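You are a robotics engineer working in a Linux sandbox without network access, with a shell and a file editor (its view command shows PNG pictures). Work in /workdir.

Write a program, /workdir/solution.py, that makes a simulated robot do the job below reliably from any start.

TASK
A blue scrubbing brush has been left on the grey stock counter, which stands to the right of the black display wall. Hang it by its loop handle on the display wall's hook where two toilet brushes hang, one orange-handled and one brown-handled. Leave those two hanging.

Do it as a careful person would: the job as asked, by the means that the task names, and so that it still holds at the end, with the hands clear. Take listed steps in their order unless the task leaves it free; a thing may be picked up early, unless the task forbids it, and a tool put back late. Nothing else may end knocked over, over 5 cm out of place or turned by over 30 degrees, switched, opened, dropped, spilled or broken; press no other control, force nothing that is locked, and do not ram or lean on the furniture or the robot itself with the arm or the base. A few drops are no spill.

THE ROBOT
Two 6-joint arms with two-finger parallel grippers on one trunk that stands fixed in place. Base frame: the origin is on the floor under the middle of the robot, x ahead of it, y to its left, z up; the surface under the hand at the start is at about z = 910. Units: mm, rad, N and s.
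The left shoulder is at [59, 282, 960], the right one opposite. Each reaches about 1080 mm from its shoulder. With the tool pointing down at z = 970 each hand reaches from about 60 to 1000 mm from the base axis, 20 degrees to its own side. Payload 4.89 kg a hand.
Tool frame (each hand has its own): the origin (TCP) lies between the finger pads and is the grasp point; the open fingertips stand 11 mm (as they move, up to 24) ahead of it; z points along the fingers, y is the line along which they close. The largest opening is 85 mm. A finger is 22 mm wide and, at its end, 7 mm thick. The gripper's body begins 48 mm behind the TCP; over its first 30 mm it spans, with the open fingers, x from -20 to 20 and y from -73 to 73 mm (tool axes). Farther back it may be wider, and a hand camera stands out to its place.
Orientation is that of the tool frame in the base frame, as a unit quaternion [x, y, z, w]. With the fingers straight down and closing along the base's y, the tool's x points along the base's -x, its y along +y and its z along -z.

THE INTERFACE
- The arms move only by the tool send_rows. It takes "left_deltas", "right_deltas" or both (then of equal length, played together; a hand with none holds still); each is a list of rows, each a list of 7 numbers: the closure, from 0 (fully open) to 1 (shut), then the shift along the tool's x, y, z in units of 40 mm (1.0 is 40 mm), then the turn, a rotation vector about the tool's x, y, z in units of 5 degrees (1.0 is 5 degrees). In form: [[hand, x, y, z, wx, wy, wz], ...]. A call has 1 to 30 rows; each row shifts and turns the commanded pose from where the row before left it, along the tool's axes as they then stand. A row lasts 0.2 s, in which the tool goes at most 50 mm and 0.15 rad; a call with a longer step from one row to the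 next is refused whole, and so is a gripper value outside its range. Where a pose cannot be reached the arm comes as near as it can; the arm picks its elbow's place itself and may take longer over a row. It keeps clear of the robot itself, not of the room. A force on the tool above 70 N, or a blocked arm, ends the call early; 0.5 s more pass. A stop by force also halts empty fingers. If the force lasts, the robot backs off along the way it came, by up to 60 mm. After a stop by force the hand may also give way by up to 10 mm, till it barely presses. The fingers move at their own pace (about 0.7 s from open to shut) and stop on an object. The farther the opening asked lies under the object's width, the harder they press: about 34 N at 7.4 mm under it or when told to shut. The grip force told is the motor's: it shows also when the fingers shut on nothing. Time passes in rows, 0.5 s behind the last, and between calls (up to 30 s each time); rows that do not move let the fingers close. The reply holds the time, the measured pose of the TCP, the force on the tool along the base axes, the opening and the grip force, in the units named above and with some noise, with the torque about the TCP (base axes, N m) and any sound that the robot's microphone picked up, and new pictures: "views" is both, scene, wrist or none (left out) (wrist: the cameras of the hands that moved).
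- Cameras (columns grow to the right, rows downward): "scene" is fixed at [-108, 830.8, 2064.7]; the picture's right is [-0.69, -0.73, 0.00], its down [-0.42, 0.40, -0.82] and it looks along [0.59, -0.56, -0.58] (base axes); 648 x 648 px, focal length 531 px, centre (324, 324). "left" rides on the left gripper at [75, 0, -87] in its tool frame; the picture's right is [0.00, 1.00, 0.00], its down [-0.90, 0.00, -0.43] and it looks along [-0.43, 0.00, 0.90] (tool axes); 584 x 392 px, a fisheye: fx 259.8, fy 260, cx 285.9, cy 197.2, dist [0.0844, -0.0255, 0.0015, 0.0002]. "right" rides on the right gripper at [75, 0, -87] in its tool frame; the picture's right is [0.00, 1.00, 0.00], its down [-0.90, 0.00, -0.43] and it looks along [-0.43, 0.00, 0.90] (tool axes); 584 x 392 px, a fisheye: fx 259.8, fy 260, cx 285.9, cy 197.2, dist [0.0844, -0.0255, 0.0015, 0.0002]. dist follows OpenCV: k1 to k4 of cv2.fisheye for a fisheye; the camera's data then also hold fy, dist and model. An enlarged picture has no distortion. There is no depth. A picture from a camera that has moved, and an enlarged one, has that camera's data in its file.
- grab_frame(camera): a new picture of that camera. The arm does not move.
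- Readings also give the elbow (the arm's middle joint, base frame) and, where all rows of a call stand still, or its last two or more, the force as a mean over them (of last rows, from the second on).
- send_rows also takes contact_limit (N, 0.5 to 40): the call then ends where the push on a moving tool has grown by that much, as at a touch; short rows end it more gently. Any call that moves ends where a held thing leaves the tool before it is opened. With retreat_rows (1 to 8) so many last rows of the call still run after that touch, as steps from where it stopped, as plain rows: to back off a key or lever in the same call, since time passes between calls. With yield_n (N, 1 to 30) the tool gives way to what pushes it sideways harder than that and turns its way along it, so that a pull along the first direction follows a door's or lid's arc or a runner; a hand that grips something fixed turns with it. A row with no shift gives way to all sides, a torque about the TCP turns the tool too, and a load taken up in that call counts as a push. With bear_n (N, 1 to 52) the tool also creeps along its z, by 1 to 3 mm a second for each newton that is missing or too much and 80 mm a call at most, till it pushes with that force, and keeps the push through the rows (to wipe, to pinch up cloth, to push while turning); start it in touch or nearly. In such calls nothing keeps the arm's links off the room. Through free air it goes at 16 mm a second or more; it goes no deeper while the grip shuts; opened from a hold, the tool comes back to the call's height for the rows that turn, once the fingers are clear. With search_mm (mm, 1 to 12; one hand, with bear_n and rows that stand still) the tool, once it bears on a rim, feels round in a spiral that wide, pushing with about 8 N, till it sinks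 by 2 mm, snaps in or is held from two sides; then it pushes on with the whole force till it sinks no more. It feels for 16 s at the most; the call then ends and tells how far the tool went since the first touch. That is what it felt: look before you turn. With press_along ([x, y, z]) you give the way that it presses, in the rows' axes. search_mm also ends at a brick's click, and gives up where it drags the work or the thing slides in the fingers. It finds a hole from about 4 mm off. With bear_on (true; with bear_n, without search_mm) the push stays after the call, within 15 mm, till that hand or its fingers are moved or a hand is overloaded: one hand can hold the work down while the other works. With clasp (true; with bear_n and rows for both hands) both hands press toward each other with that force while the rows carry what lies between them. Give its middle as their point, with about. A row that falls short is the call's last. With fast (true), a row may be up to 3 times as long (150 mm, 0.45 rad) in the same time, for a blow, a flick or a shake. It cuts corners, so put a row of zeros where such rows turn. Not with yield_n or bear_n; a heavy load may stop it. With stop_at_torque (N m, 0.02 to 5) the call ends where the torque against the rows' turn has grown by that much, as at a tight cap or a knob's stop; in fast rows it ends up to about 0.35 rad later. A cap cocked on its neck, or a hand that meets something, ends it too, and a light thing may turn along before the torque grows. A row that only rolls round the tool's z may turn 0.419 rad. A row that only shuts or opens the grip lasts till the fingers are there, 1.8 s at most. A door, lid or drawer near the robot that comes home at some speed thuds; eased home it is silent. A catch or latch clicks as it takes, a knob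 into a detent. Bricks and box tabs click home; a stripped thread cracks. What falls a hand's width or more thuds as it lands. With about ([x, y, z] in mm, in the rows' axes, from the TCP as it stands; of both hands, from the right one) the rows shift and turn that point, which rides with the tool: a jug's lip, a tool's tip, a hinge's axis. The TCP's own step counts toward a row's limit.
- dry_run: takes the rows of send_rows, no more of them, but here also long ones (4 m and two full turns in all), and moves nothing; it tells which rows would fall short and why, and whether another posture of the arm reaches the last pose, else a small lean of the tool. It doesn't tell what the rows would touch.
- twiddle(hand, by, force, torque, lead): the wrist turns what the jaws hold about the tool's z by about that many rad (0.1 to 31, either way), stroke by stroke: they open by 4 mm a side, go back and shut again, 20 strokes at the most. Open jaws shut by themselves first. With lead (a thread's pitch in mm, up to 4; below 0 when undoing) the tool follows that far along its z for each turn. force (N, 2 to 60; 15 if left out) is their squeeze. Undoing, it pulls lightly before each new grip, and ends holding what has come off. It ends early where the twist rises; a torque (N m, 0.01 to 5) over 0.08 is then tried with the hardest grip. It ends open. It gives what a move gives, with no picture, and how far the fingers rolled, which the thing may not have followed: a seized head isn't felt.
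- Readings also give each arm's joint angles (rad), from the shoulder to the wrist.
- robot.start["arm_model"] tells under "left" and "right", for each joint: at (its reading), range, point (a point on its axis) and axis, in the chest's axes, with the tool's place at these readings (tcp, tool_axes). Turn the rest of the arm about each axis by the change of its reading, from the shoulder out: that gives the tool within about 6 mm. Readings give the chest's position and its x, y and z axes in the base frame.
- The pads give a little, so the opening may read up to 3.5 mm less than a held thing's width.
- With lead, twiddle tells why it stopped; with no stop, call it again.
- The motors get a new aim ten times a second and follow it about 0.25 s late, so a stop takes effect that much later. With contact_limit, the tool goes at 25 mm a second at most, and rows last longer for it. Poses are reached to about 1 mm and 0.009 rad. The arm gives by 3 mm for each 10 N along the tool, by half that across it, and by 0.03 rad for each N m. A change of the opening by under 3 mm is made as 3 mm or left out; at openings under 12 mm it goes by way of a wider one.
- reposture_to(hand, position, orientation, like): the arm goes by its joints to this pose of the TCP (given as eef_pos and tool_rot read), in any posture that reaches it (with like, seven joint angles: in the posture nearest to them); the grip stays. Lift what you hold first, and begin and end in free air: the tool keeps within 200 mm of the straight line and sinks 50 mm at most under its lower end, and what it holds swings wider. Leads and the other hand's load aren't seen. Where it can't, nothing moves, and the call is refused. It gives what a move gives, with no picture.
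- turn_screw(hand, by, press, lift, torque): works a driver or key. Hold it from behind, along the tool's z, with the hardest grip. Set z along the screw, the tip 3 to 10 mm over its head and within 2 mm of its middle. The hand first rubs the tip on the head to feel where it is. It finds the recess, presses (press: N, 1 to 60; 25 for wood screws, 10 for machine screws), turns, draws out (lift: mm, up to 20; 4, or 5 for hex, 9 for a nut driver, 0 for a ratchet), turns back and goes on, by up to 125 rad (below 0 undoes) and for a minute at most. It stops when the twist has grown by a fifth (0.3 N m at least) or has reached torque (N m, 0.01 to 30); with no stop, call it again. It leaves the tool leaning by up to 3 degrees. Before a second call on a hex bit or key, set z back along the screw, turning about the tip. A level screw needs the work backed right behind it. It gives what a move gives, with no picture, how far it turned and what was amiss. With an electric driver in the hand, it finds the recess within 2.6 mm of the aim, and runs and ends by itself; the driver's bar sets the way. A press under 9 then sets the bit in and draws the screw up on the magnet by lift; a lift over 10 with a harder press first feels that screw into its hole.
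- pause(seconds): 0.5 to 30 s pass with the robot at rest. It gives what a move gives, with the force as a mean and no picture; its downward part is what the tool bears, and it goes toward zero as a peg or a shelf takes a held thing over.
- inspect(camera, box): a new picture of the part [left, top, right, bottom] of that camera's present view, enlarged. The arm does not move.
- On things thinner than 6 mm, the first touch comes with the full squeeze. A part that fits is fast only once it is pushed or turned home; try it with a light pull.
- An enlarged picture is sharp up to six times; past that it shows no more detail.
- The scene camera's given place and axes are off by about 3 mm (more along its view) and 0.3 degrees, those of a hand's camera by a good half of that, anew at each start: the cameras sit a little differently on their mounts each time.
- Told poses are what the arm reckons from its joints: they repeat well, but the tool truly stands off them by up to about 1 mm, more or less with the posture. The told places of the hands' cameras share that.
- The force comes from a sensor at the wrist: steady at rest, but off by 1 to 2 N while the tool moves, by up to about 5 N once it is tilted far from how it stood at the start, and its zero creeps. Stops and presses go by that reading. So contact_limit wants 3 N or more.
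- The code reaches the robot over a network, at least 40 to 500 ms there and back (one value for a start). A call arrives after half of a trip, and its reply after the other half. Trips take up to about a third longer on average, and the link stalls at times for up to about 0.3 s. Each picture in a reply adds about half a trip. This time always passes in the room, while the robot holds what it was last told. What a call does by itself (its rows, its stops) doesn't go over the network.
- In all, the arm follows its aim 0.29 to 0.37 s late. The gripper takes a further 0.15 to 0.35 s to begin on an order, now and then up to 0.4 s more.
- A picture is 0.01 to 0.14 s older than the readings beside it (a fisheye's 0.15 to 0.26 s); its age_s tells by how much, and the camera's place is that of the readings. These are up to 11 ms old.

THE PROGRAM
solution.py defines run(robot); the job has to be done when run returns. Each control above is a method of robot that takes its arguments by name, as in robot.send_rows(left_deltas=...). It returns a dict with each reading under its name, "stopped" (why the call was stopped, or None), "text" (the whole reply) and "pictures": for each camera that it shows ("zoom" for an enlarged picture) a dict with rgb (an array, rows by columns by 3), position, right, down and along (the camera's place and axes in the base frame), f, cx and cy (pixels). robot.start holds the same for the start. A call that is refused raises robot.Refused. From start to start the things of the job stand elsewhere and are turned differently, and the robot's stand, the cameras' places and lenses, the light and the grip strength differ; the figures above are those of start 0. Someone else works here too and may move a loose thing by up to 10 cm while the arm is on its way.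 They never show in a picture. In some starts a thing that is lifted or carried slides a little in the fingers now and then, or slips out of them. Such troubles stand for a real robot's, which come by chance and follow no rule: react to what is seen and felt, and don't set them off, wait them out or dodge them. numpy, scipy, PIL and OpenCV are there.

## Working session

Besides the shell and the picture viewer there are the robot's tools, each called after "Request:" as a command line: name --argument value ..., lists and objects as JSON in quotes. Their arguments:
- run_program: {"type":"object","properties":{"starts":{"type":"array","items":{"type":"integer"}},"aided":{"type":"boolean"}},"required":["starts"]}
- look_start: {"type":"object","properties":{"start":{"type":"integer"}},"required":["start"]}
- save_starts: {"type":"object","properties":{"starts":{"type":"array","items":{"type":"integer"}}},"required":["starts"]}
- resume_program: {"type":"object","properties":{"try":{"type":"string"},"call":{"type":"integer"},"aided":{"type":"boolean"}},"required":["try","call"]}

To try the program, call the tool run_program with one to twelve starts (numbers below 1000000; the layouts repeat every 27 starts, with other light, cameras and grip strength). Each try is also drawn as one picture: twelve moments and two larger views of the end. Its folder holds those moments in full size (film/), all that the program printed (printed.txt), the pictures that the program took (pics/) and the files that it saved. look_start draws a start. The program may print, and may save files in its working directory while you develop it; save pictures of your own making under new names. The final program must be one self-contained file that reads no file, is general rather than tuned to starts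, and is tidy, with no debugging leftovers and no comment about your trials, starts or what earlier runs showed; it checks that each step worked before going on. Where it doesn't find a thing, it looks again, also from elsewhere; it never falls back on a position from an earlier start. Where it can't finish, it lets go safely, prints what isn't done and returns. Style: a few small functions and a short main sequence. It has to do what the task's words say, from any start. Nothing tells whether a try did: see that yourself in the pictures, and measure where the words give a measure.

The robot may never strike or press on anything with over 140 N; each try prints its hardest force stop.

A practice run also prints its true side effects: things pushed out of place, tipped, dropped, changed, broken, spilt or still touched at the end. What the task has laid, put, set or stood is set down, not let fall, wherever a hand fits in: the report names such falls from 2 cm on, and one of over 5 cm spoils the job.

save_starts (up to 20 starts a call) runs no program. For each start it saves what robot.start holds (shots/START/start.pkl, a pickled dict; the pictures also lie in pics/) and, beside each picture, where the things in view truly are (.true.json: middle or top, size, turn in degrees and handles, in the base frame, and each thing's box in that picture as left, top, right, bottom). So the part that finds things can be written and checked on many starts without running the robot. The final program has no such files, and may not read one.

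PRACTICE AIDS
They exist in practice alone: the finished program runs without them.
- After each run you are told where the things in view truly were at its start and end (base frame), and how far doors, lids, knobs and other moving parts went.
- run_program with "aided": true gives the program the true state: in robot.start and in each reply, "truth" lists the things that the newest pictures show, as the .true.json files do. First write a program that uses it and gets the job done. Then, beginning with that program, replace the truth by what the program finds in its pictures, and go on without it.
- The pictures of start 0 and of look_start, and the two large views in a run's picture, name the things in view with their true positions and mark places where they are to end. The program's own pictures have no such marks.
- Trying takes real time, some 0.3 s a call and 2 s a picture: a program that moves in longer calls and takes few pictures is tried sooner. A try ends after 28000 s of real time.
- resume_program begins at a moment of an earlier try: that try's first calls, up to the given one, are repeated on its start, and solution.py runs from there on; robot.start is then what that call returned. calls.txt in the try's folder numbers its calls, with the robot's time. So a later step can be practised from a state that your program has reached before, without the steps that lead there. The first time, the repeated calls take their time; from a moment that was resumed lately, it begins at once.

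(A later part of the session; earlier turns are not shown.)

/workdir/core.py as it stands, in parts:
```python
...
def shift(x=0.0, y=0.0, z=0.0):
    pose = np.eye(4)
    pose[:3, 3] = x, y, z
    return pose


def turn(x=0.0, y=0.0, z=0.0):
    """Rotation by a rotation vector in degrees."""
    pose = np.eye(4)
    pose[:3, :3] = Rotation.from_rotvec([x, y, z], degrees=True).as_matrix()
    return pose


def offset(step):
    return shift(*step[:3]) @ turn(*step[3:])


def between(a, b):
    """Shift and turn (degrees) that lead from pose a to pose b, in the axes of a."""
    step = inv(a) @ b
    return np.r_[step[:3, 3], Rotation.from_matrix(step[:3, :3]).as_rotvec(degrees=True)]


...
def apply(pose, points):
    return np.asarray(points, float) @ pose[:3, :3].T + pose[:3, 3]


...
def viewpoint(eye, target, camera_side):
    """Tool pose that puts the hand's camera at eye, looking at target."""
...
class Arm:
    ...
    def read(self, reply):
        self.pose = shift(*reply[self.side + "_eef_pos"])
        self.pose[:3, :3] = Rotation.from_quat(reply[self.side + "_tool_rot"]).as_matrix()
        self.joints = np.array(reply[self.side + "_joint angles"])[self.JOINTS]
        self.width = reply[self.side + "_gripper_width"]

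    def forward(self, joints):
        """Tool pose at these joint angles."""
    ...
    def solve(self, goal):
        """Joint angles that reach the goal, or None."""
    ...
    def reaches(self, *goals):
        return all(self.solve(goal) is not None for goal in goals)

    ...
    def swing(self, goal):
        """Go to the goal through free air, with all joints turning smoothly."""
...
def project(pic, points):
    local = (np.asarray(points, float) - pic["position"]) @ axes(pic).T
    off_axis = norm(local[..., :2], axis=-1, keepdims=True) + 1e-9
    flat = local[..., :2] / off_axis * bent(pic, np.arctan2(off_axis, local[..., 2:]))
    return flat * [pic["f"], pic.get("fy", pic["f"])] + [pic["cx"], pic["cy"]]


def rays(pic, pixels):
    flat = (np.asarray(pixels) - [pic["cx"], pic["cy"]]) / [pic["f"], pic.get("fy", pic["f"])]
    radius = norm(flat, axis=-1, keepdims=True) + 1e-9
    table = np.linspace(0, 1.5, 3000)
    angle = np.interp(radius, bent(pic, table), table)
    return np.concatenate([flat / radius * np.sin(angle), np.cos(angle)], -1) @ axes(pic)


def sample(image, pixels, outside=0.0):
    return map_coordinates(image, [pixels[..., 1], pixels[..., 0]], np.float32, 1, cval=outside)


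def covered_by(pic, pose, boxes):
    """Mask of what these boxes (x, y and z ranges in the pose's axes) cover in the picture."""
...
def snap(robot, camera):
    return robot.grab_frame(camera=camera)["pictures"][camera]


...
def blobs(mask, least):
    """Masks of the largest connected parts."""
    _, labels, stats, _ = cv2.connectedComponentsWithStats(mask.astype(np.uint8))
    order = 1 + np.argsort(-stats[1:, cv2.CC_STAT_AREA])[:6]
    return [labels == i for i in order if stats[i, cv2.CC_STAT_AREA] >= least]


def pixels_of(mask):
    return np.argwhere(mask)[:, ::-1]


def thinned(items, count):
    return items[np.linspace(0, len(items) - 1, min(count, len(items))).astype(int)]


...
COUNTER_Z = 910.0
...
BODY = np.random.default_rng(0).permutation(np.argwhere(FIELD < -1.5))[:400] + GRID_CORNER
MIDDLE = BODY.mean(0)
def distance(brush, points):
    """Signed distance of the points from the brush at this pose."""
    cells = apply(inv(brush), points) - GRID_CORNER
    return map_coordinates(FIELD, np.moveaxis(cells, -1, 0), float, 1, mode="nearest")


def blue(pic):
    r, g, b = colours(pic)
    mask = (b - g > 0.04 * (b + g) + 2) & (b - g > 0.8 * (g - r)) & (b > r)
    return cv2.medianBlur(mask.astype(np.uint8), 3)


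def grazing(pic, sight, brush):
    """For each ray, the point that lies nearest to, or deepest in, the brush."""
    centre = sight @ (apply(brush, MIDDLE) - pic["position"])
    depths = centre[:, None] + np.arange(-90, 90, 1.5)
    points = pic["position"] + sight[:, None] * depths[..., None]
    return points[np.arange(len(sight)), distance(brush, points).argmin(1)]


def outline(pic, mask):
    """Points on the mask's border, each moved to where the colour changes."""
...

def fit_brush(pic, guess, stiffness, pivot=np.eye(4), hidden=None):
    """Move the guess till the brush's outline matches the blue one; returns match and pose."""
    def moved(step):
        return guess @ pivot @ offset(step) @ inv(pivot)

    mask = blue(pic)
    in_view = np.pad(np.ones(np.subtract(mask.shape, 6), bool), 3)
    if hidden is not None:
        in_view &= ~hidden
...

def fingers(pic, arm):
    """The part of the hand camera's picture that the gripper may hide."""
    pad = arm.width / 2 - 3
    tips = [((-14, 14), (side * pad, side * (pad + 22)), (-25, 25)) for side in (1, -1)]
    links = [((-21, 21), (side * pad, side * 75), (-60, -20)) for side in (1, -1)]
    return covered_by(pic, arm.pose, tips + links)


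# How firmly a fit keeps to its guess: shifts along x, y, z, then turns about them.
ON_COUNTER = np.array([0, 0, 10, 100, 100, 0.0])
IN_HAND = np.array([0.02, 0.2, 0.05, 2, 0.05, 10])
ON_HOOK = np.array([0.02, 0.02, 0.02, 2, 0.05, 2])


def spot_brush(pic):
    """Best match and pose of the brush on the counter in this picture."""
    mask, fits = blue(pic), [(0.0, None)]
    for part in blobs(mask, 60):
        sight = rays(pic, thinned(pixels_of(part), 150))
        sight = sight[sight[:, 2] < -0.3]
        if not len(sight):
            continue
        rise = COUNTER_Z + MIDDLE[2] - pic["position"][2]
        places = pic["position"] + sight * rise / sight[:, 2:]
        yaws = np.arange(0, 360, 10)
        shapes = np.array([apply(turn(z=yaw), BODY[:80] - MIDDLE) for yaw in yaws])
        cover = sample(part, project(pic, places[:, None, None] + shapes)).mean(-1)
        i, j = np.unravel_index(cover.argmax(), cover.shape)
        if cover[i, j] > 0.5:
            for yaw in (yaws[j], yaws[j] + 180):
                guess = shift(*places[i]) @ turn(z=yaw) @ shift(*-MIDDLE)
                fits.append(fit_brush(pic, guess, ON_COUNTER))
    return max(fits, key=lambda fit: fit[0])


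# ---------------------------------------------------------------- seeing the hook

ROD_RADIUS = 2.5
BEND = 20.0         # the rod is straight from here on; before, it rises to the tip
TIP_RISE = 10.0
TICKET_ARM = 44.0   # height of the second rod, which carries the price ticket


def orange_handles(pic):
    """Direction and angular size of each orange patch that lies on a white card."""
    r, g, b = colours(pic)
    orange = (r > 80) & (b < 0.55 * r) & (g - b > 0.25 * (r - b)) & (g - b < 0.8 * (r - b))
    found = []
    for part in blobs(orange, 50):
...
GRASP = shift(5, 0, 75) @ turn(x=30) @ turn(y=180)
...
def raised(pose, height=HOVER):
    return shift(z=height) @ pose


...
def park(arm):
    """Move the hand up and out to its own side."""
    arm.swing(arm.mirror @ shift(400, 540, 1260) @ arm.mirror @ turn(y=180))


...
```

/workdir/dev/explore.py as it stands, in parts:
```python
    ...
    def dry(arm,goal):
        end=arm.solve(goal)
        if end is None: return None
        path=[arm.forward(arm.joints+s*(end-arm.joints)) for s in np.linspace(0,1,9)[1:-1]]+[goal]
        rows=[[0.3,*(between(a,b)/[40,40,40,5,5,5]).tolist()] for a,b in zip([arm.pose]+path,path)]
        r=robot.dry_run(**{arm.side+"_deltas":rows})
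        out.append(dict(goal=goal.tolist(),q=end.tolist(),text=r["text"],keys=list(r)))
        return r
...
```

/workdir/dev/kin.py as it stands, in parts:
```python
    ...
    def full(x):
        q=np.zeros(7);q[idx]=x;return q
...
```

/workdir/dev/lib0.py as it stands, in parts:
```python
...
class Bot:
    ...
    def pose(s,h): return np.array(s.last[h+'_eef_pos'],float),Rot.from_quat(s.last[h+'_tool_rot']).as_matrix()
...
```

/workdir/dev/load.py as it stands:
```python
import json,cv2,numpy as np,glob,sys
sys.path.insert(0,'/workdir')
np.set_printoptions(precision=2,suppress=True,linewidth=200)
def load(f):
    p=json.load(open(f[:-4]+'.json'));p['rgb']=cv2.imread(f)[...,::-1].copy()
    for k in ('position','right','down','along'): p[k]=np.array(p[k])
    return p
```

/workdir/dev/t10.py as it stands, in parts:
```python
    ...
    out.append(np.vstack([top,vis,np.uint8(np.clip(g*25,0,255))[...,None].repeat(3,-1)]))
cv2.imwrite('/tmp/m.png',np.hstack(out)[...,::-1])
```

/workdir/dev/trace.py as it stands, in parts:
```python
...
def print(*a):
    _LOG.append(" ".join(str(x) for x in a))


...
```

Request:
run_program --starts '[10]' --aided true

```text
start 10: the program ran to its end; ended at 151 s after 402 calls; force stops 0; side effects: none; picture: runs/010_start10/film.png
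truly, at the start (base frame, mm): scrubbing brush middle [345.0, -19.0, 952.0], turned -80.0 degrees; brush hook top [607.0, 599.0, 1659.0], turned -90.0 degrees; rubber stamp middle [500.0, -430.0, 949.0], turned -90.0 degrees; light switch rocker middle [828.0, -150.0, 1243.0], turned to 7.0 degrees (shut -7.0, open 7.0); tape dispenser middle [670.0, -250.0, 946.0], turned -96.0 degrees; orange-handled curved toilet brush middle [630.0, 596.0, 1440.0], turned -90.0 degrees; ink pad middle [670.0, -470.0, 918.0], turned -90.0 degrees; delivery card middle [330.0, -470.0, 911.0], turned -86.0 degrees; brown-handled curved toilet brush middle [727.0, 597.0, 1440.0], turned -90.0 degrees; stapler arm middle [717.0, -31.0, 951.0], turned to -0.0 degrees (shut 0.0, open 9.0); stapler middle [717.0, -30.0, 926.0], turned -78.0 degrees
truly, at the end (base frame, mm): scrubbing brush middle [345.0, -19.0, 952.0], turned -80.0 degrees; brush hook top [607.0, 599.0, 1659.0], turned -90.0 degrees; rubber stamp middle [500.0, -430.0, 949.0], turned -90.0 degrees; delivery card middle [330.0, -470.0, 911.0], turned -86.0 degrees; light switch rocker middle [828.0, -150.0, 1243.0], turned to 7.0 degrees (shut -7.0, open 7.0); stapler arm middle [717.0, -31.0, 951.0], turned to -0.0 degrees (shut 0.0, open 9.0); tape dispenser middle [670.0, -250.0, 946.0], turned -96.0 degrees; stapler middle [717.0, -30.0, 926.0], turned -78.0 degrees; measuring jug middle [640.0, -730.0, 982.0], turned 110.0 degrees; ink pad middle [670.0, -470.0, 918.0], turned -90.0 degrees
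truly, parts that move: light switch rocker turns from -7 (shut) to 7 (open) degrees: 7 at the start, 7 to 7 on the way, 7 at the end; stapler arm turns from 0 (shut) to 9 (open) degrees: -0 at the start, -0 to -0 on the way, -0 at the end
{'stopped': None, 'text': 'every row is in reach', 'every row is in reach': '', 'truth': [{'name': 'scrubbing brush', 'centre': [345.0, -19.0, 952.0], 'size': [163.0, 63.0, 84.0], 'yaw': -80.0, 'tilt': 0, 'foot_top_z': [910.0, 994.0], 'handles': [[344.0, -9.0, 985.0]]}, {'name': 'brush hook', 'top': [607.0, 599.0, 1659.0], 'size': [5.0, 305.0], 'yaw': -90.0}, {'name': 'rubber stamp', 'centre': [500.0, -430.0, 949.0], 'size': [62.0, 32.0, 78.0], 'yaw': -90.0, 'tilt': 0, 'foot_top_z': [910.0, 988.0], 'handles': [[500.0, -430.0, 971.0]]}, {'name': 'delivery card', 'centre': [330.0, -470.0, 911.0], 'size': [127.0, 76.0, 2.0], 'yaw': -86.0, 'tilt': 0, 'foot_top_z': [910.0, 912.0]}, {'name': 'light switch rocker', 'centre': [828.0, -150.0, 1243.0], 'handles': [[828.0, -150.0, 1223.0]], 'moves': 'turns', 'axis': [0.0, -1.0, 0.0], 'pivot': [829.0, -150.0, 1243.0], 'now': 7.0, 'shut_open': [-7.0, 7.0]}, {'name': 'stapler arm', 'centre': [717.0, -31.0, 951.0], 'handles': [[709.0, 9.0, 966.0]], 'moves': 'turns', 'axis': [-0.98, -0.21, 0.0], 'pivot': [729.0, -88.0, 934.0], 'now': -0.0, 'shut_open': [0.0, 9.0]}, {'name': 'tape dispenser', 'centre': [670.0, -250.0, 946.0], 'size': [150.0, 58.0, 72.0], 'yaw': -96.0, 'tilt': 0, 'foot_top_z': [910.0, 982.0]}, {'name': 'stapler', 'centre': [717.0, -30.0, 926.0], 'size': [150.0, 38.0, 32.0], 'yaw': -78.0, 'tilt': 0, 'foot_top_z': [910.0, 942.0]}, {'name': 'measuring jug', 'centre': [640.0, -730.0, 982.0], 'size': [173.0, 120.0, 145.0], 'yaw': 110.0, 'tilt': 0, 'foot_top_z': [910.0, 1055.0], 'handles': [[613.0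, -654.0, 990.0]]}, {'name': 'ink pad', 'centre': [670.0, -470.0, 918.0], 'size': [110.0, 144.0, 16.0], 'yaw': -90.0, 'tilt': 0, 'foot_top_z': [910.0, 926.0]}]}
every row is in reach
```

```bash
cd /workdir && python3 - <<'E'
import json,collections,re
d=json.load(open('runs/010_start10/dry.json'))
c=collections.Counter(re.sub(r'[-\d.]+','N',x['text'])[:330] for x in d)
for k,v in c.most_common(8): print(v,k,'\n')
for x in [x for x in d if not x['text'].startswith('every')][:2]: print(x['text'],x['keys'])
E
```

```text
380 every row is in reach 

8 left hand would fall short: row N, N (row N: the arm would meet the other arm; short by N mm and N rad; no clear posture reaches the last pose from here; it does with the tool turned by [N, N, N] rad about the base axes) 

6 left hand would fall short: row N (row N: the arm would meet the other arm; short by N mm and N rad; no clear posture reaches the last pose from here; it does with the tool turned by [N, N, N] rad about the base axes) 

5 left hand would fall short: row N (row N: the arm would meet the other arm; short by N mm and N rad; no clear posture reaches the last pose from here) 

1 left hand would fall short: row N, N, N (row N: the arm would meet the other arm; short by N mm and N rad; no clear posture reaches the last pose from here; it does with the tool turned by [N, N, N] rad about the base axes) 

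left hand would fall short: row 7, 8 (row 7: the arm would meet the other arm; short by 18.0 mm and 0.14 rad; no clear posture reaches the last pose from here; it does with the tool turned by [-0.227, -0.052, -0.122] rad about the base axes) ['stopped', 'text', 'left hand would fall short', 'truth', 'pictures']
left hand would fall short: row 8 (row 8: the arm would meet the other arm; short by 42.0 mm and 0.209 rad; no clear posture reaches the last pose from here) ['stopped', 'text', 'left hand would fall short', 'truth', 'pictures']
```

```bash
cd /workdir && cat > dev/explore.py <<'E'

def run(robot):
    np.set_printoptions(precision=2,suppress=True)
    L,R=Arm(robot,"left"),Arm(robot,"right")
    print(robot.start["text"][:1200])
    g=shift(285,-98,910)@turn(z=-80)@GRASP
    print(L.joints,L.solve(raised(g)),L.solve(g))
    for goal in (raised(g),raised(g,45),g):
        rows=[[0.3,*(between(L.pose,goal)/[40,40,40,5,5,5]).tolist()]]
        print(robot.dry_run(left_deltas=rows)["text"])
    snap(robot,"scene")
    R.swing(viewpoint((520,-560,1330),(100,-100,1300),(0,0,1))) if R.reaches(viewpoint((520,-560,1330),(100,-100,1300),(0,0,1))) else R.swing(viewpoint((480,-520,1330),(150,-100,1130),(0,0,-1)))
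    snap(robot,"right")
E
cat core.py dev/explore.py > solution.py
```

```text
(no output)
```

Request:
resume_program --try "009_start10" --call 25

```text
start 10: the program crashed; ended at 70 s after 5 calls; force stops 0; side effects: none; picture: runs/011_start10/film.png
truly, at the start (base frame, mm): scrubbing brush middle [345.0, -19.0, 952.0], turned -80.0 degrees; brush hook top [607.0, 599.0, 1659.0], turned -90.0 degrees; rubber stamp middle [500.0, -430.0, 949.0], turned -90.0 degrees; light switch rocker middle [828.0, -150.0, 1243.0], turned to 7.0 degrees (shut -7.0, open 7.0); tape dispenser middle [670.0, -250.0, 946.0], turned -96.0 degrees; orange-handled curved toilet brush middle [630.0, 596.0, 1440.0], turned -90.0 degrees; ink pad middle [670.0, -470.0, 918.0], turned -90.0 degrees; delivery card middle [330.0, -470.0, 911.0], turned -86.0 degrees; brown-handled curved toilet brush middle [727.0, 597.0, 1440.0], turned -90.0 degrees; stapler arm middle [717.0, -31.0, 951.0], turned to -0.0 degrees (shut 0.0, open 9.0); stapler middle [717.0, -30.0, 926.0], turned -78.0 degrees
truly, at the end (base frame, mm): scrubbing brush middle [286.0, -99.0, 952.0], turned -80.0 degrees; brush hook top [607.0, 599.0, 1659.0], turned -90.0 degrees; rubber stamp middle [500.0, -430.0, 949.0], turned -90.0 degrees; delivery card middle [330.0, -470.0, 911.0], turned -86.0 degrees; top stock counter drawer middle [468.0, -142.0, 779.0], slid to 0.0 (shut 0.0, open 475.0); measuring jug middle [640.0, -730.0, 982.0], turned 110.0 degrees; ink pad middle [670.0, -470.0, 918.0], turned -90.0 degrees; tape dispenser middle [670.0, -250.0, 946.0], turned -96.0 degrees
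truly, parts that move: light switch rocker turns from -7 (shut) to 7 (open) degrees: 7 at the start, 7 to 7 on the way, 7 at the end; stapler arm turns from 0 (shut) to 9 (open) degrees: -0 at the start, -0 to -0 on the way, -0 at the end; brush ticket holder turns from 0 (shut) to 80 (open) degrees: 0 at the start, 0 to 0 on the way, 0 at the end; top stock counter drawer slides from 0 (shut) to 475 (open) mm: 0 at the start, 0 to 0 on the way, 0 at the end; second stock counter drawer slides from 0 (shut) to 475 (open) mm: 0 at the start, 0 to 0 on the way, 0 at the end
t: 66.1
left_eef_pos: [295.4, -110.2, 1101.2]
left_tool_rot: [0.595, 0.766, 0.183, 0.158]
left_wrist_force: [-0.4, -0.8, 0.1]
left_moment: [0.12, -0.07, 0.07]
left_gripper_width: 60.5
left_grip_force: 0.2
left_joint angles: [1.112, 0.159, 0.0, 1.614, 1.909, 2.042, -0.241]
left_elbow: [83.0, 357.1, 1379.9]
left hand out of reach, approached as far as the arm can: row 18 (row 18: the arm would meet the other arm; short by 7.0 mm and 0.035 rad)
right_eef_pos: [399.6, -540.6, 1260.7]
right_tool_rot: [0.0, 1.0, 0.0, 0.0]
right_wrist_force: [0.1, 0.2, 0.4]
right_moment: [-0.01, 0.01, 0.02]
right_gripper_width: 60.5
right_grip_force: 0.1
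right_joint angles: [-0.723, -0.316, 0.0, 1.525, 1.21, 1.571, -0.723]
right_elbow: [-34.7, -326.9, 1363.9]
left joints allow a turn about the tool's z of: [2.793, -3.142]
chest position: [-0.0, 0.2, 959.9]
chest axes: [[1.0, 0.0, 0.0], [0.0, 1.0, -0.0001], [0.0, 0.0001, 1.0]]
[ 1.11  0.16  1.61  1.91  2.04 -0.24] [ 1.13  0.14  1.67  1.96  2.07 -0.3 ] [ 1.13  0.23  1.85  2.24  2.07 -0.3 ]
left hand would fall short: row 1 (row 1: the arm would meet the other arm; short by 13.0 mm and 0.087 rad; no clear posture reaches the last pose from here; it does with the tool turned by [-0.052, 0.262, 0.0] rad about the base axes)
left hand would fall short: row 1 (row 1: the arm would meet the other arm; short by 72.0 mm and 0.07 rad; another posture of the arm reaches the last pose)
left hand would fall short: row 1 (row 1: the arm would meet the other arm; short by 117.0 mm and 0.087 rad; another posture of the arm reaches the last pose)
Traceback (most recent call last):
  File "solution.py", line 726, in run
    R.swing(viewpoint((520,-560,1330),(100,-100,1300),(0,0,1))) if R.reaches(viewpoint((520,-560,1330),(100,-100,1300),(0,0,1))) else R.swing(viewpoint((480,-520,1330),(150,-100,1130),(0,0,-1)))
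    ~~~~~~~^^^^^^^^^^^^^^^^^^^^^^^^^^^^^^^^^^^^^^^^^^^^^^^^^^^^
  File "solution.py", line 153, in swing
    raise Failed(f"the {self.side} arm did not get there: {stopped}")
<run_path>.Failed: the right arm did not get there: None
```

```bash
cd /workdir && cat > dev/t12.py <<'E'
import sys,pickle,json; sys.path.insert(0,'/workdir/dev')
from load import *
from core import *
s=pickle.load(open('shots/2/start.pkl','rb'))
R=type('R',(),{'start':s})
L,Rr=Arm(R,'left'),Arm(R,'right')
def balls(arm,q):
    pan,lift,elbow,pitch,wave,roll=np.degrees(q)
    a=shift(*arm.BASE)@turn(z=-pan)@turn(y=lift); b=a@shift(z=425)@turn(y=elbow); c=b@shift(z=392)@turn(y=-pitch)
    d=c@shift(100,-134)@turn(x=wave-90)@turn(z=roll)@turn(y=180)
    segs=[(a,(0,-138,0),(0,-138,425),60),(a,(0,-138,425),(0,0,425),60),(b,(0,0,0),(0,0,392),45),(c,(0,0,0),(0,-134,0),45),(c,(0,-134,0),(100,-134,0),45),(d,(0,0,0),(0,0,200),45),(d,(75,0,150),(75,0,155),30)]
    P=np.vstack([np.c_[apply(arm.mirror@T,np.linspace(p,q_,8)),np.full(8,r)] for T,p,q_,r in segs])
    return P
def gap(A,B): return (norm(A[...,:,None,:3]-B[None,:,:3],axis=-1)-A[...,:,None,3]-B[None,:,3]).min((-1,-2))
if __name__=='__main__':
    d=json.load(open('runs/010_start10/dry.json'))
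    A=np.array([balls(L,x['q']) for x in d]); bad=np.array([not x['text'].startswith('every') for x in d])
    lean=np.array([np.degrees(np.arccos(-x['goal'][2][2]*0.99999)) for x in d])
    g=gap(A,balls(Rr,[-0.723,-0.316,1.525,1.21,1.571,-0.723]))
    print(np.sort(g[bad]).round(),np.sort(g[~bad])[:20].round())
    for pan in (0,-.3,-.6,-.9,-1.2,-1.45):
        for lift in (-.9,-.6,-.3,0,.3):
            q=[pan,lift,1.3-lift+ (0.2 if lift>0 else 0),1.3,1.571,0]
            g=gap(A,balls(Rr,q))
            print(pan,lift,Rr.forward(q)[:3,3].round(),(g[lean<40]<25).sum(),g[lean<40].min().round(),(g[lean>40]<25).sum())
E
python3 dev/t12.py
```

```text
[-71. -67. -50. -35. -33. -31. -25. -12.  -0.   2.   3.   3.  13.  17.  19.  26.  27.  28.  32.  51.] [ 3.  3.  6.  8. 13. 16. 17. 20. 20. 20. 21. 22. 22. 23. 24. 26. 26. 28. 29. 29.]
0 -0.9 [ 205. -286. 1087.] 79 -86.0 9
0 -0.6 [ 298. -286. 1174.] 110 -87.0 8
0 -0.3 [ 412. -286. 1229.] 84 -77.0 4
0 0 [ 538. -286. 1248.] 23 -35.0 3
0 0.3 [ 627. -286. 1137.] 48 -93.0 4
-0.3 -0.9 [ 238. -335. 1087.] 63 -80.0 7
-0.3 -0.6 [ 327. -362. 1174.] 63 -65.0 5
-0.3 -0.3 [ 436. -396. 1229.] 13 -25.0 3
-0.3 0 [ 556. -433. 1248.] 19 -72.0 3
-0.3 0.3 [ 641. -459. 1137.] 59 -91.0 6
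-0.6 -0.9 [ 255. -391. 1087.] 46 -69.0 5
-0.6 -0.6 [ 332. -444. 1174.] 17 -23.0 4
-0.6 -0.3 [ 426. -508. 1229.] 13 -32.0 3
-0.6 0 [ 530. -579. 1248.] 38 -98.0 6
-0.6 0.3 [ 603. -629. 1137.] 53 -100.0 8
-0.9 -0.9 [ 255. -450. 1087.] 23 -63.0 6
-0.9 -0.6 [ 313. -523. 1174.] 26 -22.0 7
-0.9 -0.3 [ 384. -613. 1229.] 42 -80.0 7
-0.9 0 [ 462. -711. 1248.] 40 -87.0 7
-0.9 0.3 [ 517. -781. 1137.] 39 -88.0 6
-1.2 -0.9 [ 237. -506. 1087.] 64 -66.0 11
-1.2 -0.6 [ 271. -593. 1174.] 68 -84.0 10
-1.2 -0.3 [ 312. -700. 1229.] 54 -94.0 7
-1.2 0 [ 358. -817. 1248.] 37 -91.0 6
-1.2 0.3 [ 390. -900. 1137.] 19 -53.0 3
-1.45 -0.9 [ 210. -548. 1087.] 146 -95.0 16
-1.45 -0.6 [ 222. -640. 1174.] 107 -93.0 11
-1.45 -0.3 [ 235. -753. 1229.] 60 -102.0 5
-1.45 0 [ 251. -878. 1248.] 26 -68.0 3
-1.45 0.3 [ 261. -966. 1137.] 8 -14.0 2
```

View /workdir/runs/009_start4/film.png

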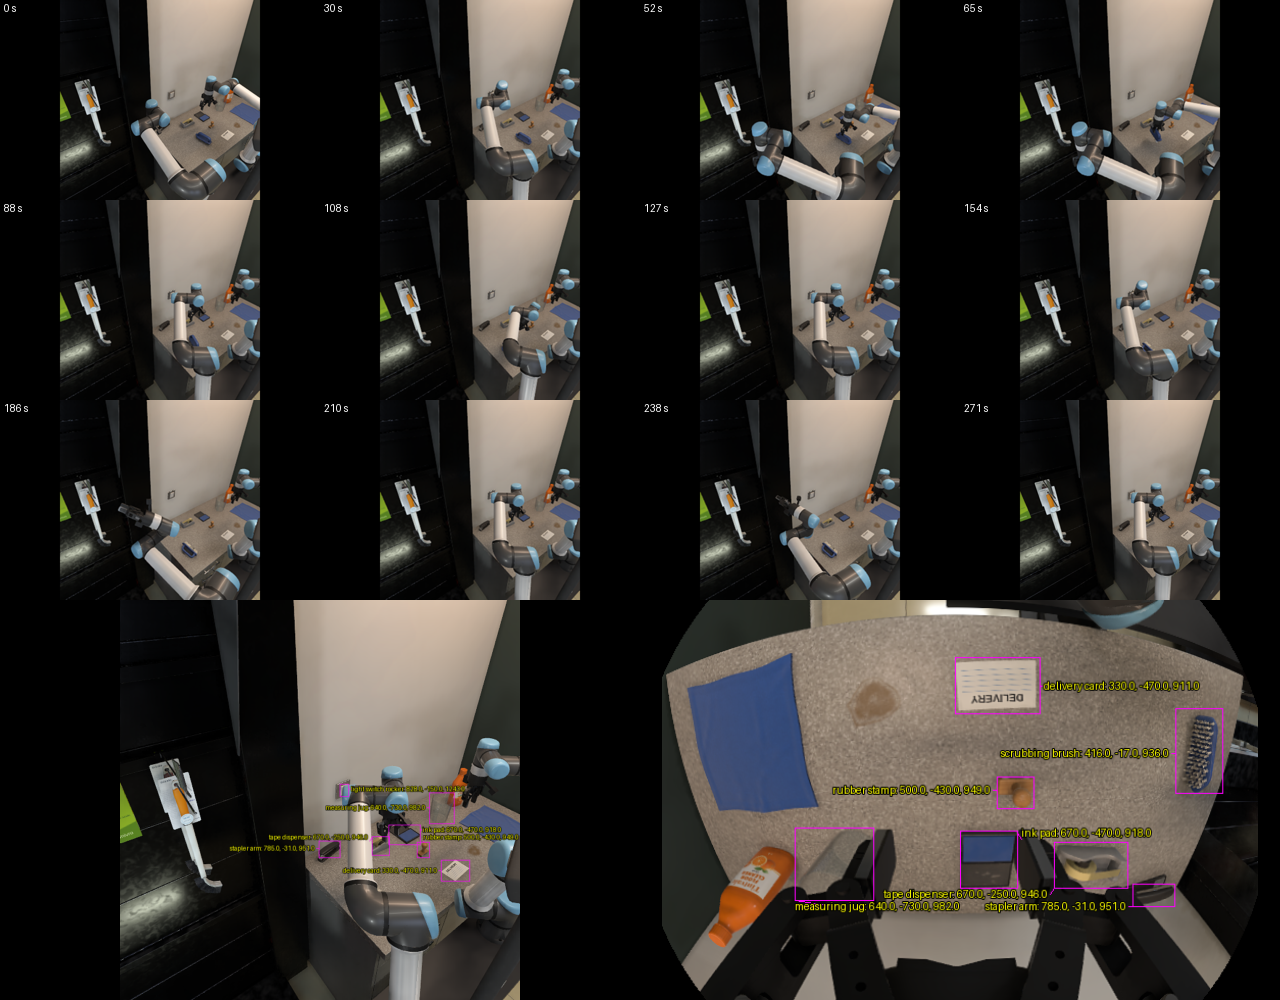

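```bash
cd /workdir && grep -h spot_brush runs/009_*/log.txt | awk '{print $2}' | sort | uniq -c | tr '\n' ';'; grep spot_brush runs/009_start4/log.txt; cat > dev/explore.py <<'E'

def run(robot):
    L,R=Arm(robot,"left"),Arm(robot,"right")
    L.closure=R.closure=0.3
    for x,y in ((400,-100),(340,60),(250,-20),(330,-200),(450,150),(560,0),(280,120)):
        g=viewpoint((x,y,1330),(x+150,y-20,COUNTER_Z),(-1,0,0))
        if L.reaches(g):
            L.swing(g); snap(robot,"left")
        else: print("no",x,y)
    park(L); snap(robot,"scene")
    for x,y in ((420,-250),(400,-450),(400,-50)):
        g=viewpoint((x,y,1330),(x+150,y+20,COUNTER_Z),(-1,0,0))
        if R.reaches(g):
            R.swing(g); snap(robot,"right")
        else: print("no",x,y)
E
cat core.py dev/explore.py > solution.py
```

```text
      1 0.28;      1 0.29;      1 0.46;      1 0.47;      1 0.49;      1 0.50;      1 0.58;      1 0.59;      1 0.69;      1 0.70;      5 0.97;     17 0.98;      4 0.99;     13 1.00;spot_brush 1.00 <[ 424.8 -219.1  909.9] [-0.  0. 11.]>
spot_brush 1.00 <[ 443.4 -117.   910.4] [ -0.    0.  -19.4]>
spot_brush 0.59 <[ 453.5 -797.9  910.1] [  -0.   -0. -176.]>
spot_brush 0.46 <[ 593.4 -425.5  910. ] [  0.   -0.  -89.9]>
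spot_brush 0.28 <[413.6  -6.5 909.8] [0.  0.  2.5]>
spot_brush 0.49 <[ 594.7 -425.8  910. ] [  0.   -0.  -88.2]>
spot_brush 0.70 <[ 453.3 -796.3  910.2] [  -0.     0.  -176.3]>
spot_brush 0.69 <[ 453.2 -796.8  910.2] [  -0.    -0.  -176.2]>
spot_brush 0.29 <[410.3  -6.9 910.2] [  -0.     0.  -169.7]>
spot_brush 0.50 <[ 593.7 -423.9  910.1] [  0.   -0.  -88.4]>
spot_brush 0.58 <[ 467.9 -796.2  910.3] [ 0.  -0.  -1.8]>
spot_brush 0.47 <[ 593.9 -430.1  910. ] [  0.    0.  -88.5]>
```

Request:
resume_program --try "009_start4" --call 45

```text
start 4: the program ran to its end; ended at 156 s after 22 calls; force stops 0; side effects: none; picture: runs/012_start4/film.png
truly, at the start (base frame, mm): scrubbing brush middle [427.0, -218.0, 952.0], turned 11.0 degrees; brush hook top [607.0, 599.0, 1659.0], turned -90.0 degrees; rubber stamp middle [500.0, -430.0, 949.0], turned -90.0 degrees; light switch rocker middle [828.0, -150.0, 1243.0], turned to 7.0 degrees (shut -7.0, open 7.0); tape dispenser middle [670.0, -250.0, 946.0], turned -96.0 degrees; orange-handled curved toilet brush middle [630.0, 596.0, 1440.0], turned -90.0 degrees; ink pad middle [670.0, -470.0, 918.0], turned -90.0 degrees; delivery card middle [330.0, -470.0, 911.0], turned -86.0 degrees; brown-handled curved toilet brush middle [727.0, 597.0, 1440.0], turned -90.0 degrees
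truly, at the end (base frame, mm): scrubbing brush middle [416.0, -17.0, 936.0], turned 6.0 degrees; brush hook top [607.0, 599.0, 1659.0], turned -90.0 degrees; orange-handled curved toilet brush middle [630.0, 596.0, 1440.0], turned -90.0 degrees; brown-handled curved toilet brush middle [727.0, 597.0, 1440.0], turned -90.0 degrees; light switch rocker middle [828.0, -150.0, 1243.0], turned to 7.0 degrees (shut -7.0, open 7.0); tape dispenser middle [670.0, -250.0, 946.0], turned -96.0 degrees; stapler arm middle [785.0, -31.0, 951.0], turned to -0.0 degrees (shut 0.0, open 9.0)
truly, parts that move: light switch rocker turns from -7 (shut) to 7 (open) degrees: 7 at the start, 7 to 7 on the way, 7 at the end; brush ticket holder turns from 0 (shut) to 80 (open) degrees: 0 at the start, 0 to 0 on the way, 0 at the end; stapler arm turns from 0 (shut) to 9 (open) degrees: -0 at the start, -0 to -0 on the way, -0 at the end; top stock counter drawer slides from 0 (shut) to 475 (open) mm: 0 at the start, 0 to 0 on the way, 0 at the end; second stock counter drawer slides from 0 (shut) to 475 (open) mm: 0 at the start, 0 to 0 on the way, 0 at the end
```

```bash
cd /workdir && python3 - <<'E'
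s=open('core.py').read()
a=s.index('# How firmly a fit'); b=s.index('# ---------------------------------------------------------------- seeing the hook')
s=s[:a]+'''# How firmly a fit keeps to its guess: shifts along x, y, z, then turns about them.
STANDING = np.array([0, 0, 10, 100, 100, 0.0])
LYING = np.array([0, 5, 0, 0.3, 0, 10])
IN_HAND = np.array([0.02, 0.2, 0.05, 2, 0.05, 10])
ON_HOOK = np.array([0.02, 0.02, 0.02, 2, 0.05, 2])

# Poses of a toppled brush, which rests on the plate's edge and the bar.
TOPPLED = [shift(z=37) @ turn(y=-4) @ turn(x=roll) for roll in (-106, 106)]


def stands(brush):
    return brush[2, 2] > 0.7


def likely_poses(pic, part, rest):
    """Poses of the brush, resting in this way on the counter, that fall on a part of the picture."""
    middle = apply(rest, MIDDLE)
    sight = rays(pic, thinned(pixels_of(part), 150))
    if sight[:, 2].max() > -0.3:
        return []
    places = pic["position"] + sight * (COUNTER_Z + middle[2] - pic["position"][2]) / sight[:, 2:]
    turns = [turn(z=yaw) @ shift(*-middle) @ rest for yaw in range(0, 360, 10)]
    shapes = np.array([apply(pose, BODY[:80]) for pose in turns])
    cover = sample(part, project(pic, places[:, None, None] + shapes)).mean(-1)
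    i, j = np.unravel_index(cover.argmax(), cover.shape)
    return [shift(*places[i]) @ turns[k] for k in (j, j - 18) if cover[i, k] > 0.5]


def spot_brush(pic):
    """Pose of the brush on the counter in this picture, or None."""
    parts = blobs(blue(pic), 60)
    for rests, stiffness in (([np.eye(4)], STANDING), (TOPPLED, LYING)):
        fits = [fit_brush(pic, guess, stiffness) for part in parts for rest in rests
                for guess in likely_poses(pic, part, rest)]
        match, brush = max(fits, key=lambda fit: fit[0], default=(0, None))
        if match > 0.8:
            return brush
    return None


'''+s[b:]
open('core.py','w').write(s)
E
cat > dev/t13.py <<'E'
import sys,pickle,json,time; sys.path.insert(0,'/workdir/dev')
from load import *
from core import *
out=[]
for f in sorted(glob.glob('runs/012_start4/pics/*.png'))+['runs/009_start4/pics/105_left.png']:
    pic=load(f); t=time.time()
    parts=blobs(blue(pic),60); res=[]
    for rests,st in (([np.eye(4)], STANDING), (TOPPLED, LYING)):
        res+=[fit_brush(pic, guess, st) for part in parts for rest in rests for guess in likely_poses(pic, part, rest)]
    res.sort(key=lambda r:-r[0])
    print(f[-14:],'%.1fs'%(time.time()-t),*['| %.2f %s %s'%(m,apply(b,(0,0,42)).round(),Rotation.from_matrix(b[:3,:3]).as_euler('xyz',degrees=True).round()) for m,b in res[:3]])
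    c=project(pic,(416,-17,936)).astype(int); im=np.pad(pic['rgb'],((300,300),(300,300),(0,0))); m=np.pad(blue(pic),300)
    sl=np.s_[c[1]+225:c[1]+375,c[0]+240:c[0]+360]
    if im[sl].shape[:2]==(150,120): out.append(np.vstack([im[sl],m[sl][...,None].repeat(3,-1)*255]))
cv2.imwrite('/tmp/m.png',np.hstack(out)[...,::-1])
E
python3 dev/t13.py
```

```text
s/063_left.png 4.1s | 0.53 [ 645. -484.  925.] [-118.   -5.   97.] | 0.52 [ 458. -803.  945.] [ 84.  -5. 169.] | 0.52 [ 459. -797.  952.] [ 0. -0. -3.]
s/066_left.png 4.1s | 0.98 [414. -19. 935.] [-105.   -3.    6.] | 0.74 [399. -21. 934.] [ 105.    0. -175.] | 0.35 [ 622. -441.  934.] [-105.   -5.   94.]
s/068_left.png 3.6s | 0.82 [ 447. -802.  946.] [ 87.  -6. 168.] | 0.45 [ 444. -792.  939.] [-107.    1.  159.] | 0.44 [ 457. -806.  936.] [102. -10.  -7.]
s/070_left.png 4.2s | 0.44 [ 351. -805.  952.] [ 0. -0. -2.] | 0.41 [ 343. -803.  953.] [  -0.    0. -177.] | 0.40 [ 349. -803.  956.] [ -95.    6. -167.]
s/073_left.png 5.1s | 1.00 [412. -21. 933.] [-107.   -2.    5.] | 0.79 [396. -22. 933.] [ 108.   -2. -177.] | 0.59 [ 644. -481.  933.] [-109.   -2.   96.]
s/075_left.png 4.0s | 0.60 [ 640. -475.  936.] [-103.   -4.   90.] | 0.48 [ 619. -471.  939.] [103.  -4.  92.] | 0.45 [ 641. -468.  935.] [107.  -4. -91.]
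s/078_left.png 4.3s | 0.84 [415. -21. 933.] [-109.   -3.    5.] | 0.80 [403. -23. 932.] [ 109.   -2. -177.] | 0.51 [398.  -6. 952.] [0. 0. 2.]
/080_scene.png 4.8s | 0.86 [407. -28. 926.] [-118.   -6.    6.] | 0.79 [392. -28. 927.] [118.  -3. 178.] | 0.60 [413. -20. 925.] [118.  -4.  -1.]
/082_right.png 4.4s | 0.48 [ 457. -806.  952.] [ 0. -0. -4.] | 0.39 [ 456. -798.  952.] [  0.  -0. 177.] | 0.35 [ 612. -435.  952.] [ -0.   0. -90.]
/084_right.png 3.4s | 0.34 [ 359. -800.  966.] [77. -4.  2.] | 0.32 [ 358. -820.  952.] [ 0.  0. -2.] | 0.31 [ 346. -799.  969.] [-82.  -4. 178.]
/087_right.png 4.7s | 0.53 [ 645. -482.  928.] [-115.   -4.   98.] | 0.27 [415.  -6. 952.] [-0.  0.  3.] | 0.26 [411.  -7. 952.] [   0.    0. -170.]
s/105_left.png 4.6s | 0.70 [ 453. -796.  952.] [  -0.    0. -176.] | 0.67 [ 455. -796.  952.] [ 0. -0. -3.] | 0.43 [414. -16. 936.] [-105.   -2.    6.]
```

View /tmp/m.png

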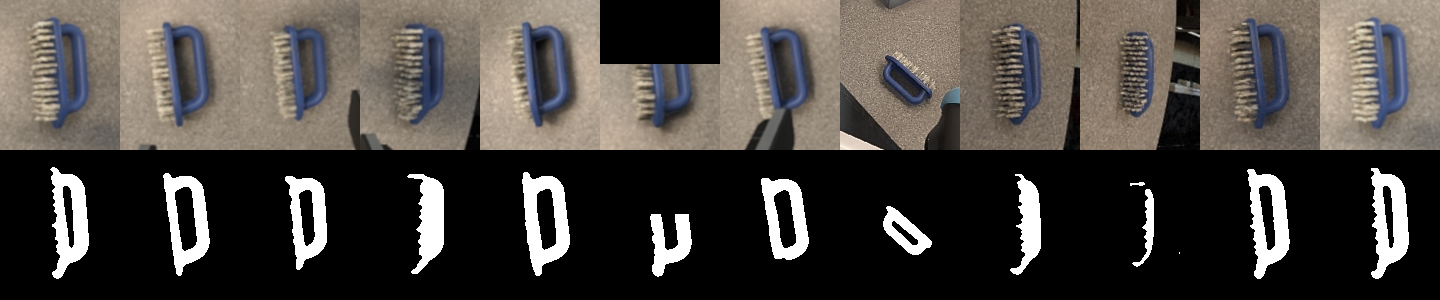

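```bash
cd /workdir && python3 - <<'E'
s=open('core.py').read()
a=s.index('def fit_brush'); b=s.index('def fingers')
s=s[:a]+'''def bristles(pic, brush):
    """The part of the picture in which the bristles stand before the blue parts."""
    from_below = apply(inv(brush), pic["position"])[2] < 25
    return covered_by(pic, brush, [((-76, 68), (-28, 28), (0, 25))] if from_below else [])


def fit_brush(pic, guess, stiffness, pivot=np.eye(4), hidden=np.False_):
    """Move the guess till the brush's outline matches the blue one; returns match and pose."""
    def moved(step):
        return guess @ pivot @ offset(step) @ inv(pivot)

    mask = blue(pic)
    in_view = np.pad(np.ones(np.subtract(mask.shape, 6), bool), 3) & ~hidden
    parts = [part for part in blobs(mask, 30)
             if sample(part, project(pic, apply(guess, BODY))).mean() > 0.01]
    edge = outline(pic, np.uint8(sum(parts))) if parts else np.zeros((0, 2))
    edge = edge[sample(in_view, edge) > 0.5]
    step = np.zeros(6)
    for scale in np.geomspace(15, 0.8, 24):
        sight = rays(pic, edge[sample(bristles(pic, moved(step)), edge) < 0.5])
        if len(sight) < max(20, 0.4 * len(edge)):
            return 0.0, guess
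        points = grazing(pic, sight, moved(step))
        gap = distance(moved(step), points)
        slope = np.array([distance(moved(step + d), points)
                          - distance(moved(step - d), points) for d in np.eye(6) / 4]) * 2
        weighted = slope / (1 + (gap / scale) ** 2)
        change = np.linalg.solve(weighted @ slope.T + np.diag(stiffness + scale / 50),
                                 weighted @ gap + stiffness * step)
        step -= change / max(1, np.abs(change).max() / 10)
    brush = moved(step)
    in_view &= ~bristles(pic, brush)
    pixel = norm(brush[:3, 3] - pic["position"]) / pic["f"]
    on_edge = np.abs(distance(brush, grazing(pic, sight, brush))) < 1 + pixel
    body = project(pic, apply(brush, BODY))
    covered = sample(mask * in_view, body).sum() / max(sample(in_view, body).sum(), len(BODY) / 3)
    return on_edge.mean() * covered, brush


'''+s[b:]
s=s.replace('''    middle = apply(rest, MIDDLE)
    sight = rays(pic, thinned(pixels_of(part), 150))
    if sight[:, 2].max() > -0.3:
        return []
''','''    middle = apply(rest, MIDDLE)
    part = cv2.fillConvexPoly(np.uint8(part), cv2.convexHull(np.int32(pixels_of(part))), 1)
    sight = rays(pic, thinned(pixels_of(part), 200))
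    if sight[:, 2].max() > -0.3 or (sight @ pic["along"]).min() < 0.57:
        return []
''')
s=s.replace("LYING = np.array([0, 5, 0, 0.3, 0, 10])","LYING = np.array([0, 10, 0, 1, 0, 10.0])")
open('core.py','w').write(s)
E
python3 dev/t13.py
```

```text
s/063_left.png 3.6s | 1.00 [414. -17. 937.] [-106.   -2.    6.] | 0.81 [400. -19. 939.] [ 104.   -6. -171.] | 0.51 [ 615. -473.  937.] [106.  -5.  92.]
s/066_left.png 5.2s | 0.96 [414. -18. 937.] [-104.   -2.    6.] | 0.76 [400. -20. 937.] [ 104.   -5. -176.] | 0.43 [ 609. -436.  939.] [105.  -3.  94.]
s/068_left.png 3.8s | 0.97 [414. -18. 937.] [-106.   -5.    6.] | 0.66 [400. -19. 938.] [ 106.   -3. -174.] | 0.45 [411.   9. 939.] [106.  -3.   6.]
s/070_left.png 2.9s | 1.00 [414. -17. 938.] [-106.   -5.    5.] | 0.80 [400. -18. 938.] [ 105.   -4. -170.] | 0.60 [ 612. -496.  937.] [106.  -4.  92.]
s/073_left.png 5.0s | 1.00 [412. -20. 935.] [-107.   -5.    7.] | 0.79 [396. -22. 935.] [ 108.   -2. -177.] | 0.59 [ 644. -479.  934.] [-108.   -2.   97.]
s/075_left.png 4.2s | 0.60 [ 640. -475.  936.] [-104.   -4.   90.] | 0.50 [ 618. -473.  938.] [105.  -4.  90.] | 0.50 [431. -15. 936.] [-108.   -2.    6.]
s/078_left.png 5.0s | 0.88 [414. -21. 935.] [-109.   -3.    5.] | 0.81 [401. -22. 934.] [ 109.   -2. -177.] | 0.67 [ 614. -475.  934.] [106.  -9.  96.]
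/080_scene.png 4.7s | 0.77 [403. -20. 934.] [-109.   -2.    4.] | 0.68 [388. -23. 933.] [110.  -3. 178.] | 0.60 [ 602. -461.  936.] [106.  -2.  91.]
/082_right.png 3.2s | 1.00 [415. -19. 939.] [-105.   -2.    7.] | 0.77 [404. -22. 940.] [ 103.   -8. -166.] | 0.45 [ 615. -473.  938.] [106.  -5.  92.]
/084_right.png 2.0s | 0.61 [ 610. -478.  941.] [103.  -5.  92.] | 0.57 [ 612. -466.  938.] [-103.   -8.  -94.] | 0.24 [ 626. -450.  936.] [-106.   -2.  106.]
/087_right.png 4.8s | 0.99 [415. -18. 937.] [-106.   -2.    6.] | 0.43 [ 612. -436.  940.] [104.  -2.  93.] | 0.41 [ 641. -476.  934.] [-107.   -4.   99.]
s/105_left.png 3.4s | 1.00 [414. -16. 938.] [-106.   -2.    6.] | 0.84 [401. -18. 938.] [ 104.   -6. -171.] | 0.54 [ 613. -470.  939.] [106.  -5.  93.]
```

```bash
cd /workdir && cat > dev/t14.py <<'E'
import sys; sys.path.insert(0,'/workdir/dev')
from t12 import *
rng=np.random.default_rng(0); A=[]
while len(A)<1500:
    q=L.solve(shift(rng.uniform(260,560),rng.uniform(-350,80),910+rng.choice([0,110]))@turn(z=rng.uniform(0,360))@GRASP)
    if q is not None: A.append(balls(L,q))
A=np.array(A); res=[]
for x in range(260,481,30):
  for y in range(400,641,30):
    for z in (1260,1320,1380,1440):
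        q=Rr.solve(shift(x,-y,z)@turn(y=180))
        if q is None: continue
        B=balls(Rr,q); g=gap(A,B)
        res.append(((g<30).sum(),(g<60).sum(),x,y,z,q[:3].round(2).tolist(),round((B[:,0]-B[:,3]).min())))
for r in sorted(res)[:12]: print(r)
print([r for r in res if r[2:5]==(410,550,1260)])
for r in sorted([r for r in res if r[4]==1260])[:5]: print(r)
E
python3 dev/t14.py
```

```text
(np.int64(14), np.int64(58), 320, 400, 1380, [-0.46, -0.39, 1.2], -145)
(np.int64(16), np.int64(57), 350, 400, 1380, [-0.41, -0.33, 1.17], -125)
(np.int64(16), np.int64(66), 290, 400, 1380, [-0.53, -0.45, 1.23], -161)
(np.int64(18), np.int64(67), 380, 400, 1380, [-0.37, -0.26, 1.14], -102)
(np.int64(20), np.int64(82), 260, 400, 1380, [-0.63, -0.52, 1.25], -170)
(np.int64(21), np.int64(70), 320, 400, 1320, [-0.46, -0.48, 1.44], -176)
(np.int64(22), np.int64(78), 350, 430, 1320, [-0.51, -0.42, 1.41], -149)
(np.int64(22), np.int64(83), 320, 430, 1320, [-0.58, -0.48, 1.44], -165)
(np.int64(22), np.int64(83), 380, 430, 1320, [-0.46, -0.35, 1.38], -130)
(np.int64(22), np.int64(91), 410, 430, 1260, [-0.42, -0.34, 1.54], -130)
(np.int64(22), np.int64(100), 380, 430, 1260, [-0.46, -0.41, 1.58], -152)
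(np.int64(23), np.int64(69), 350, 400, 1320, [-0.41, -0.41, 1.41], -157)
[(np.int64(76), np.int64(138), 410, 550, 1260, [-0.72, -0.29, 1.51], -90)]
(np.int64(22), np.int64(91), 410, 430, 1260, [-0.42, -0.34, 1.54], -130)
(np.int64(22), np.int64(100), 380, 430, 1260, [-0.46, -0.41, 1.58], -152)
(np.int64(23), np.int64(91), 440, 430, 1260, [-0.39, -0.27, 1.5], -105)
(np.int64(23), np.int64(101), 350, 430, 1260, [-0.51, -0.48, 1.62], -172)
(np.int64(28), np.int64(87), 380, 460, 1260, [-0.55, -0.41, 1.58], -143)
```

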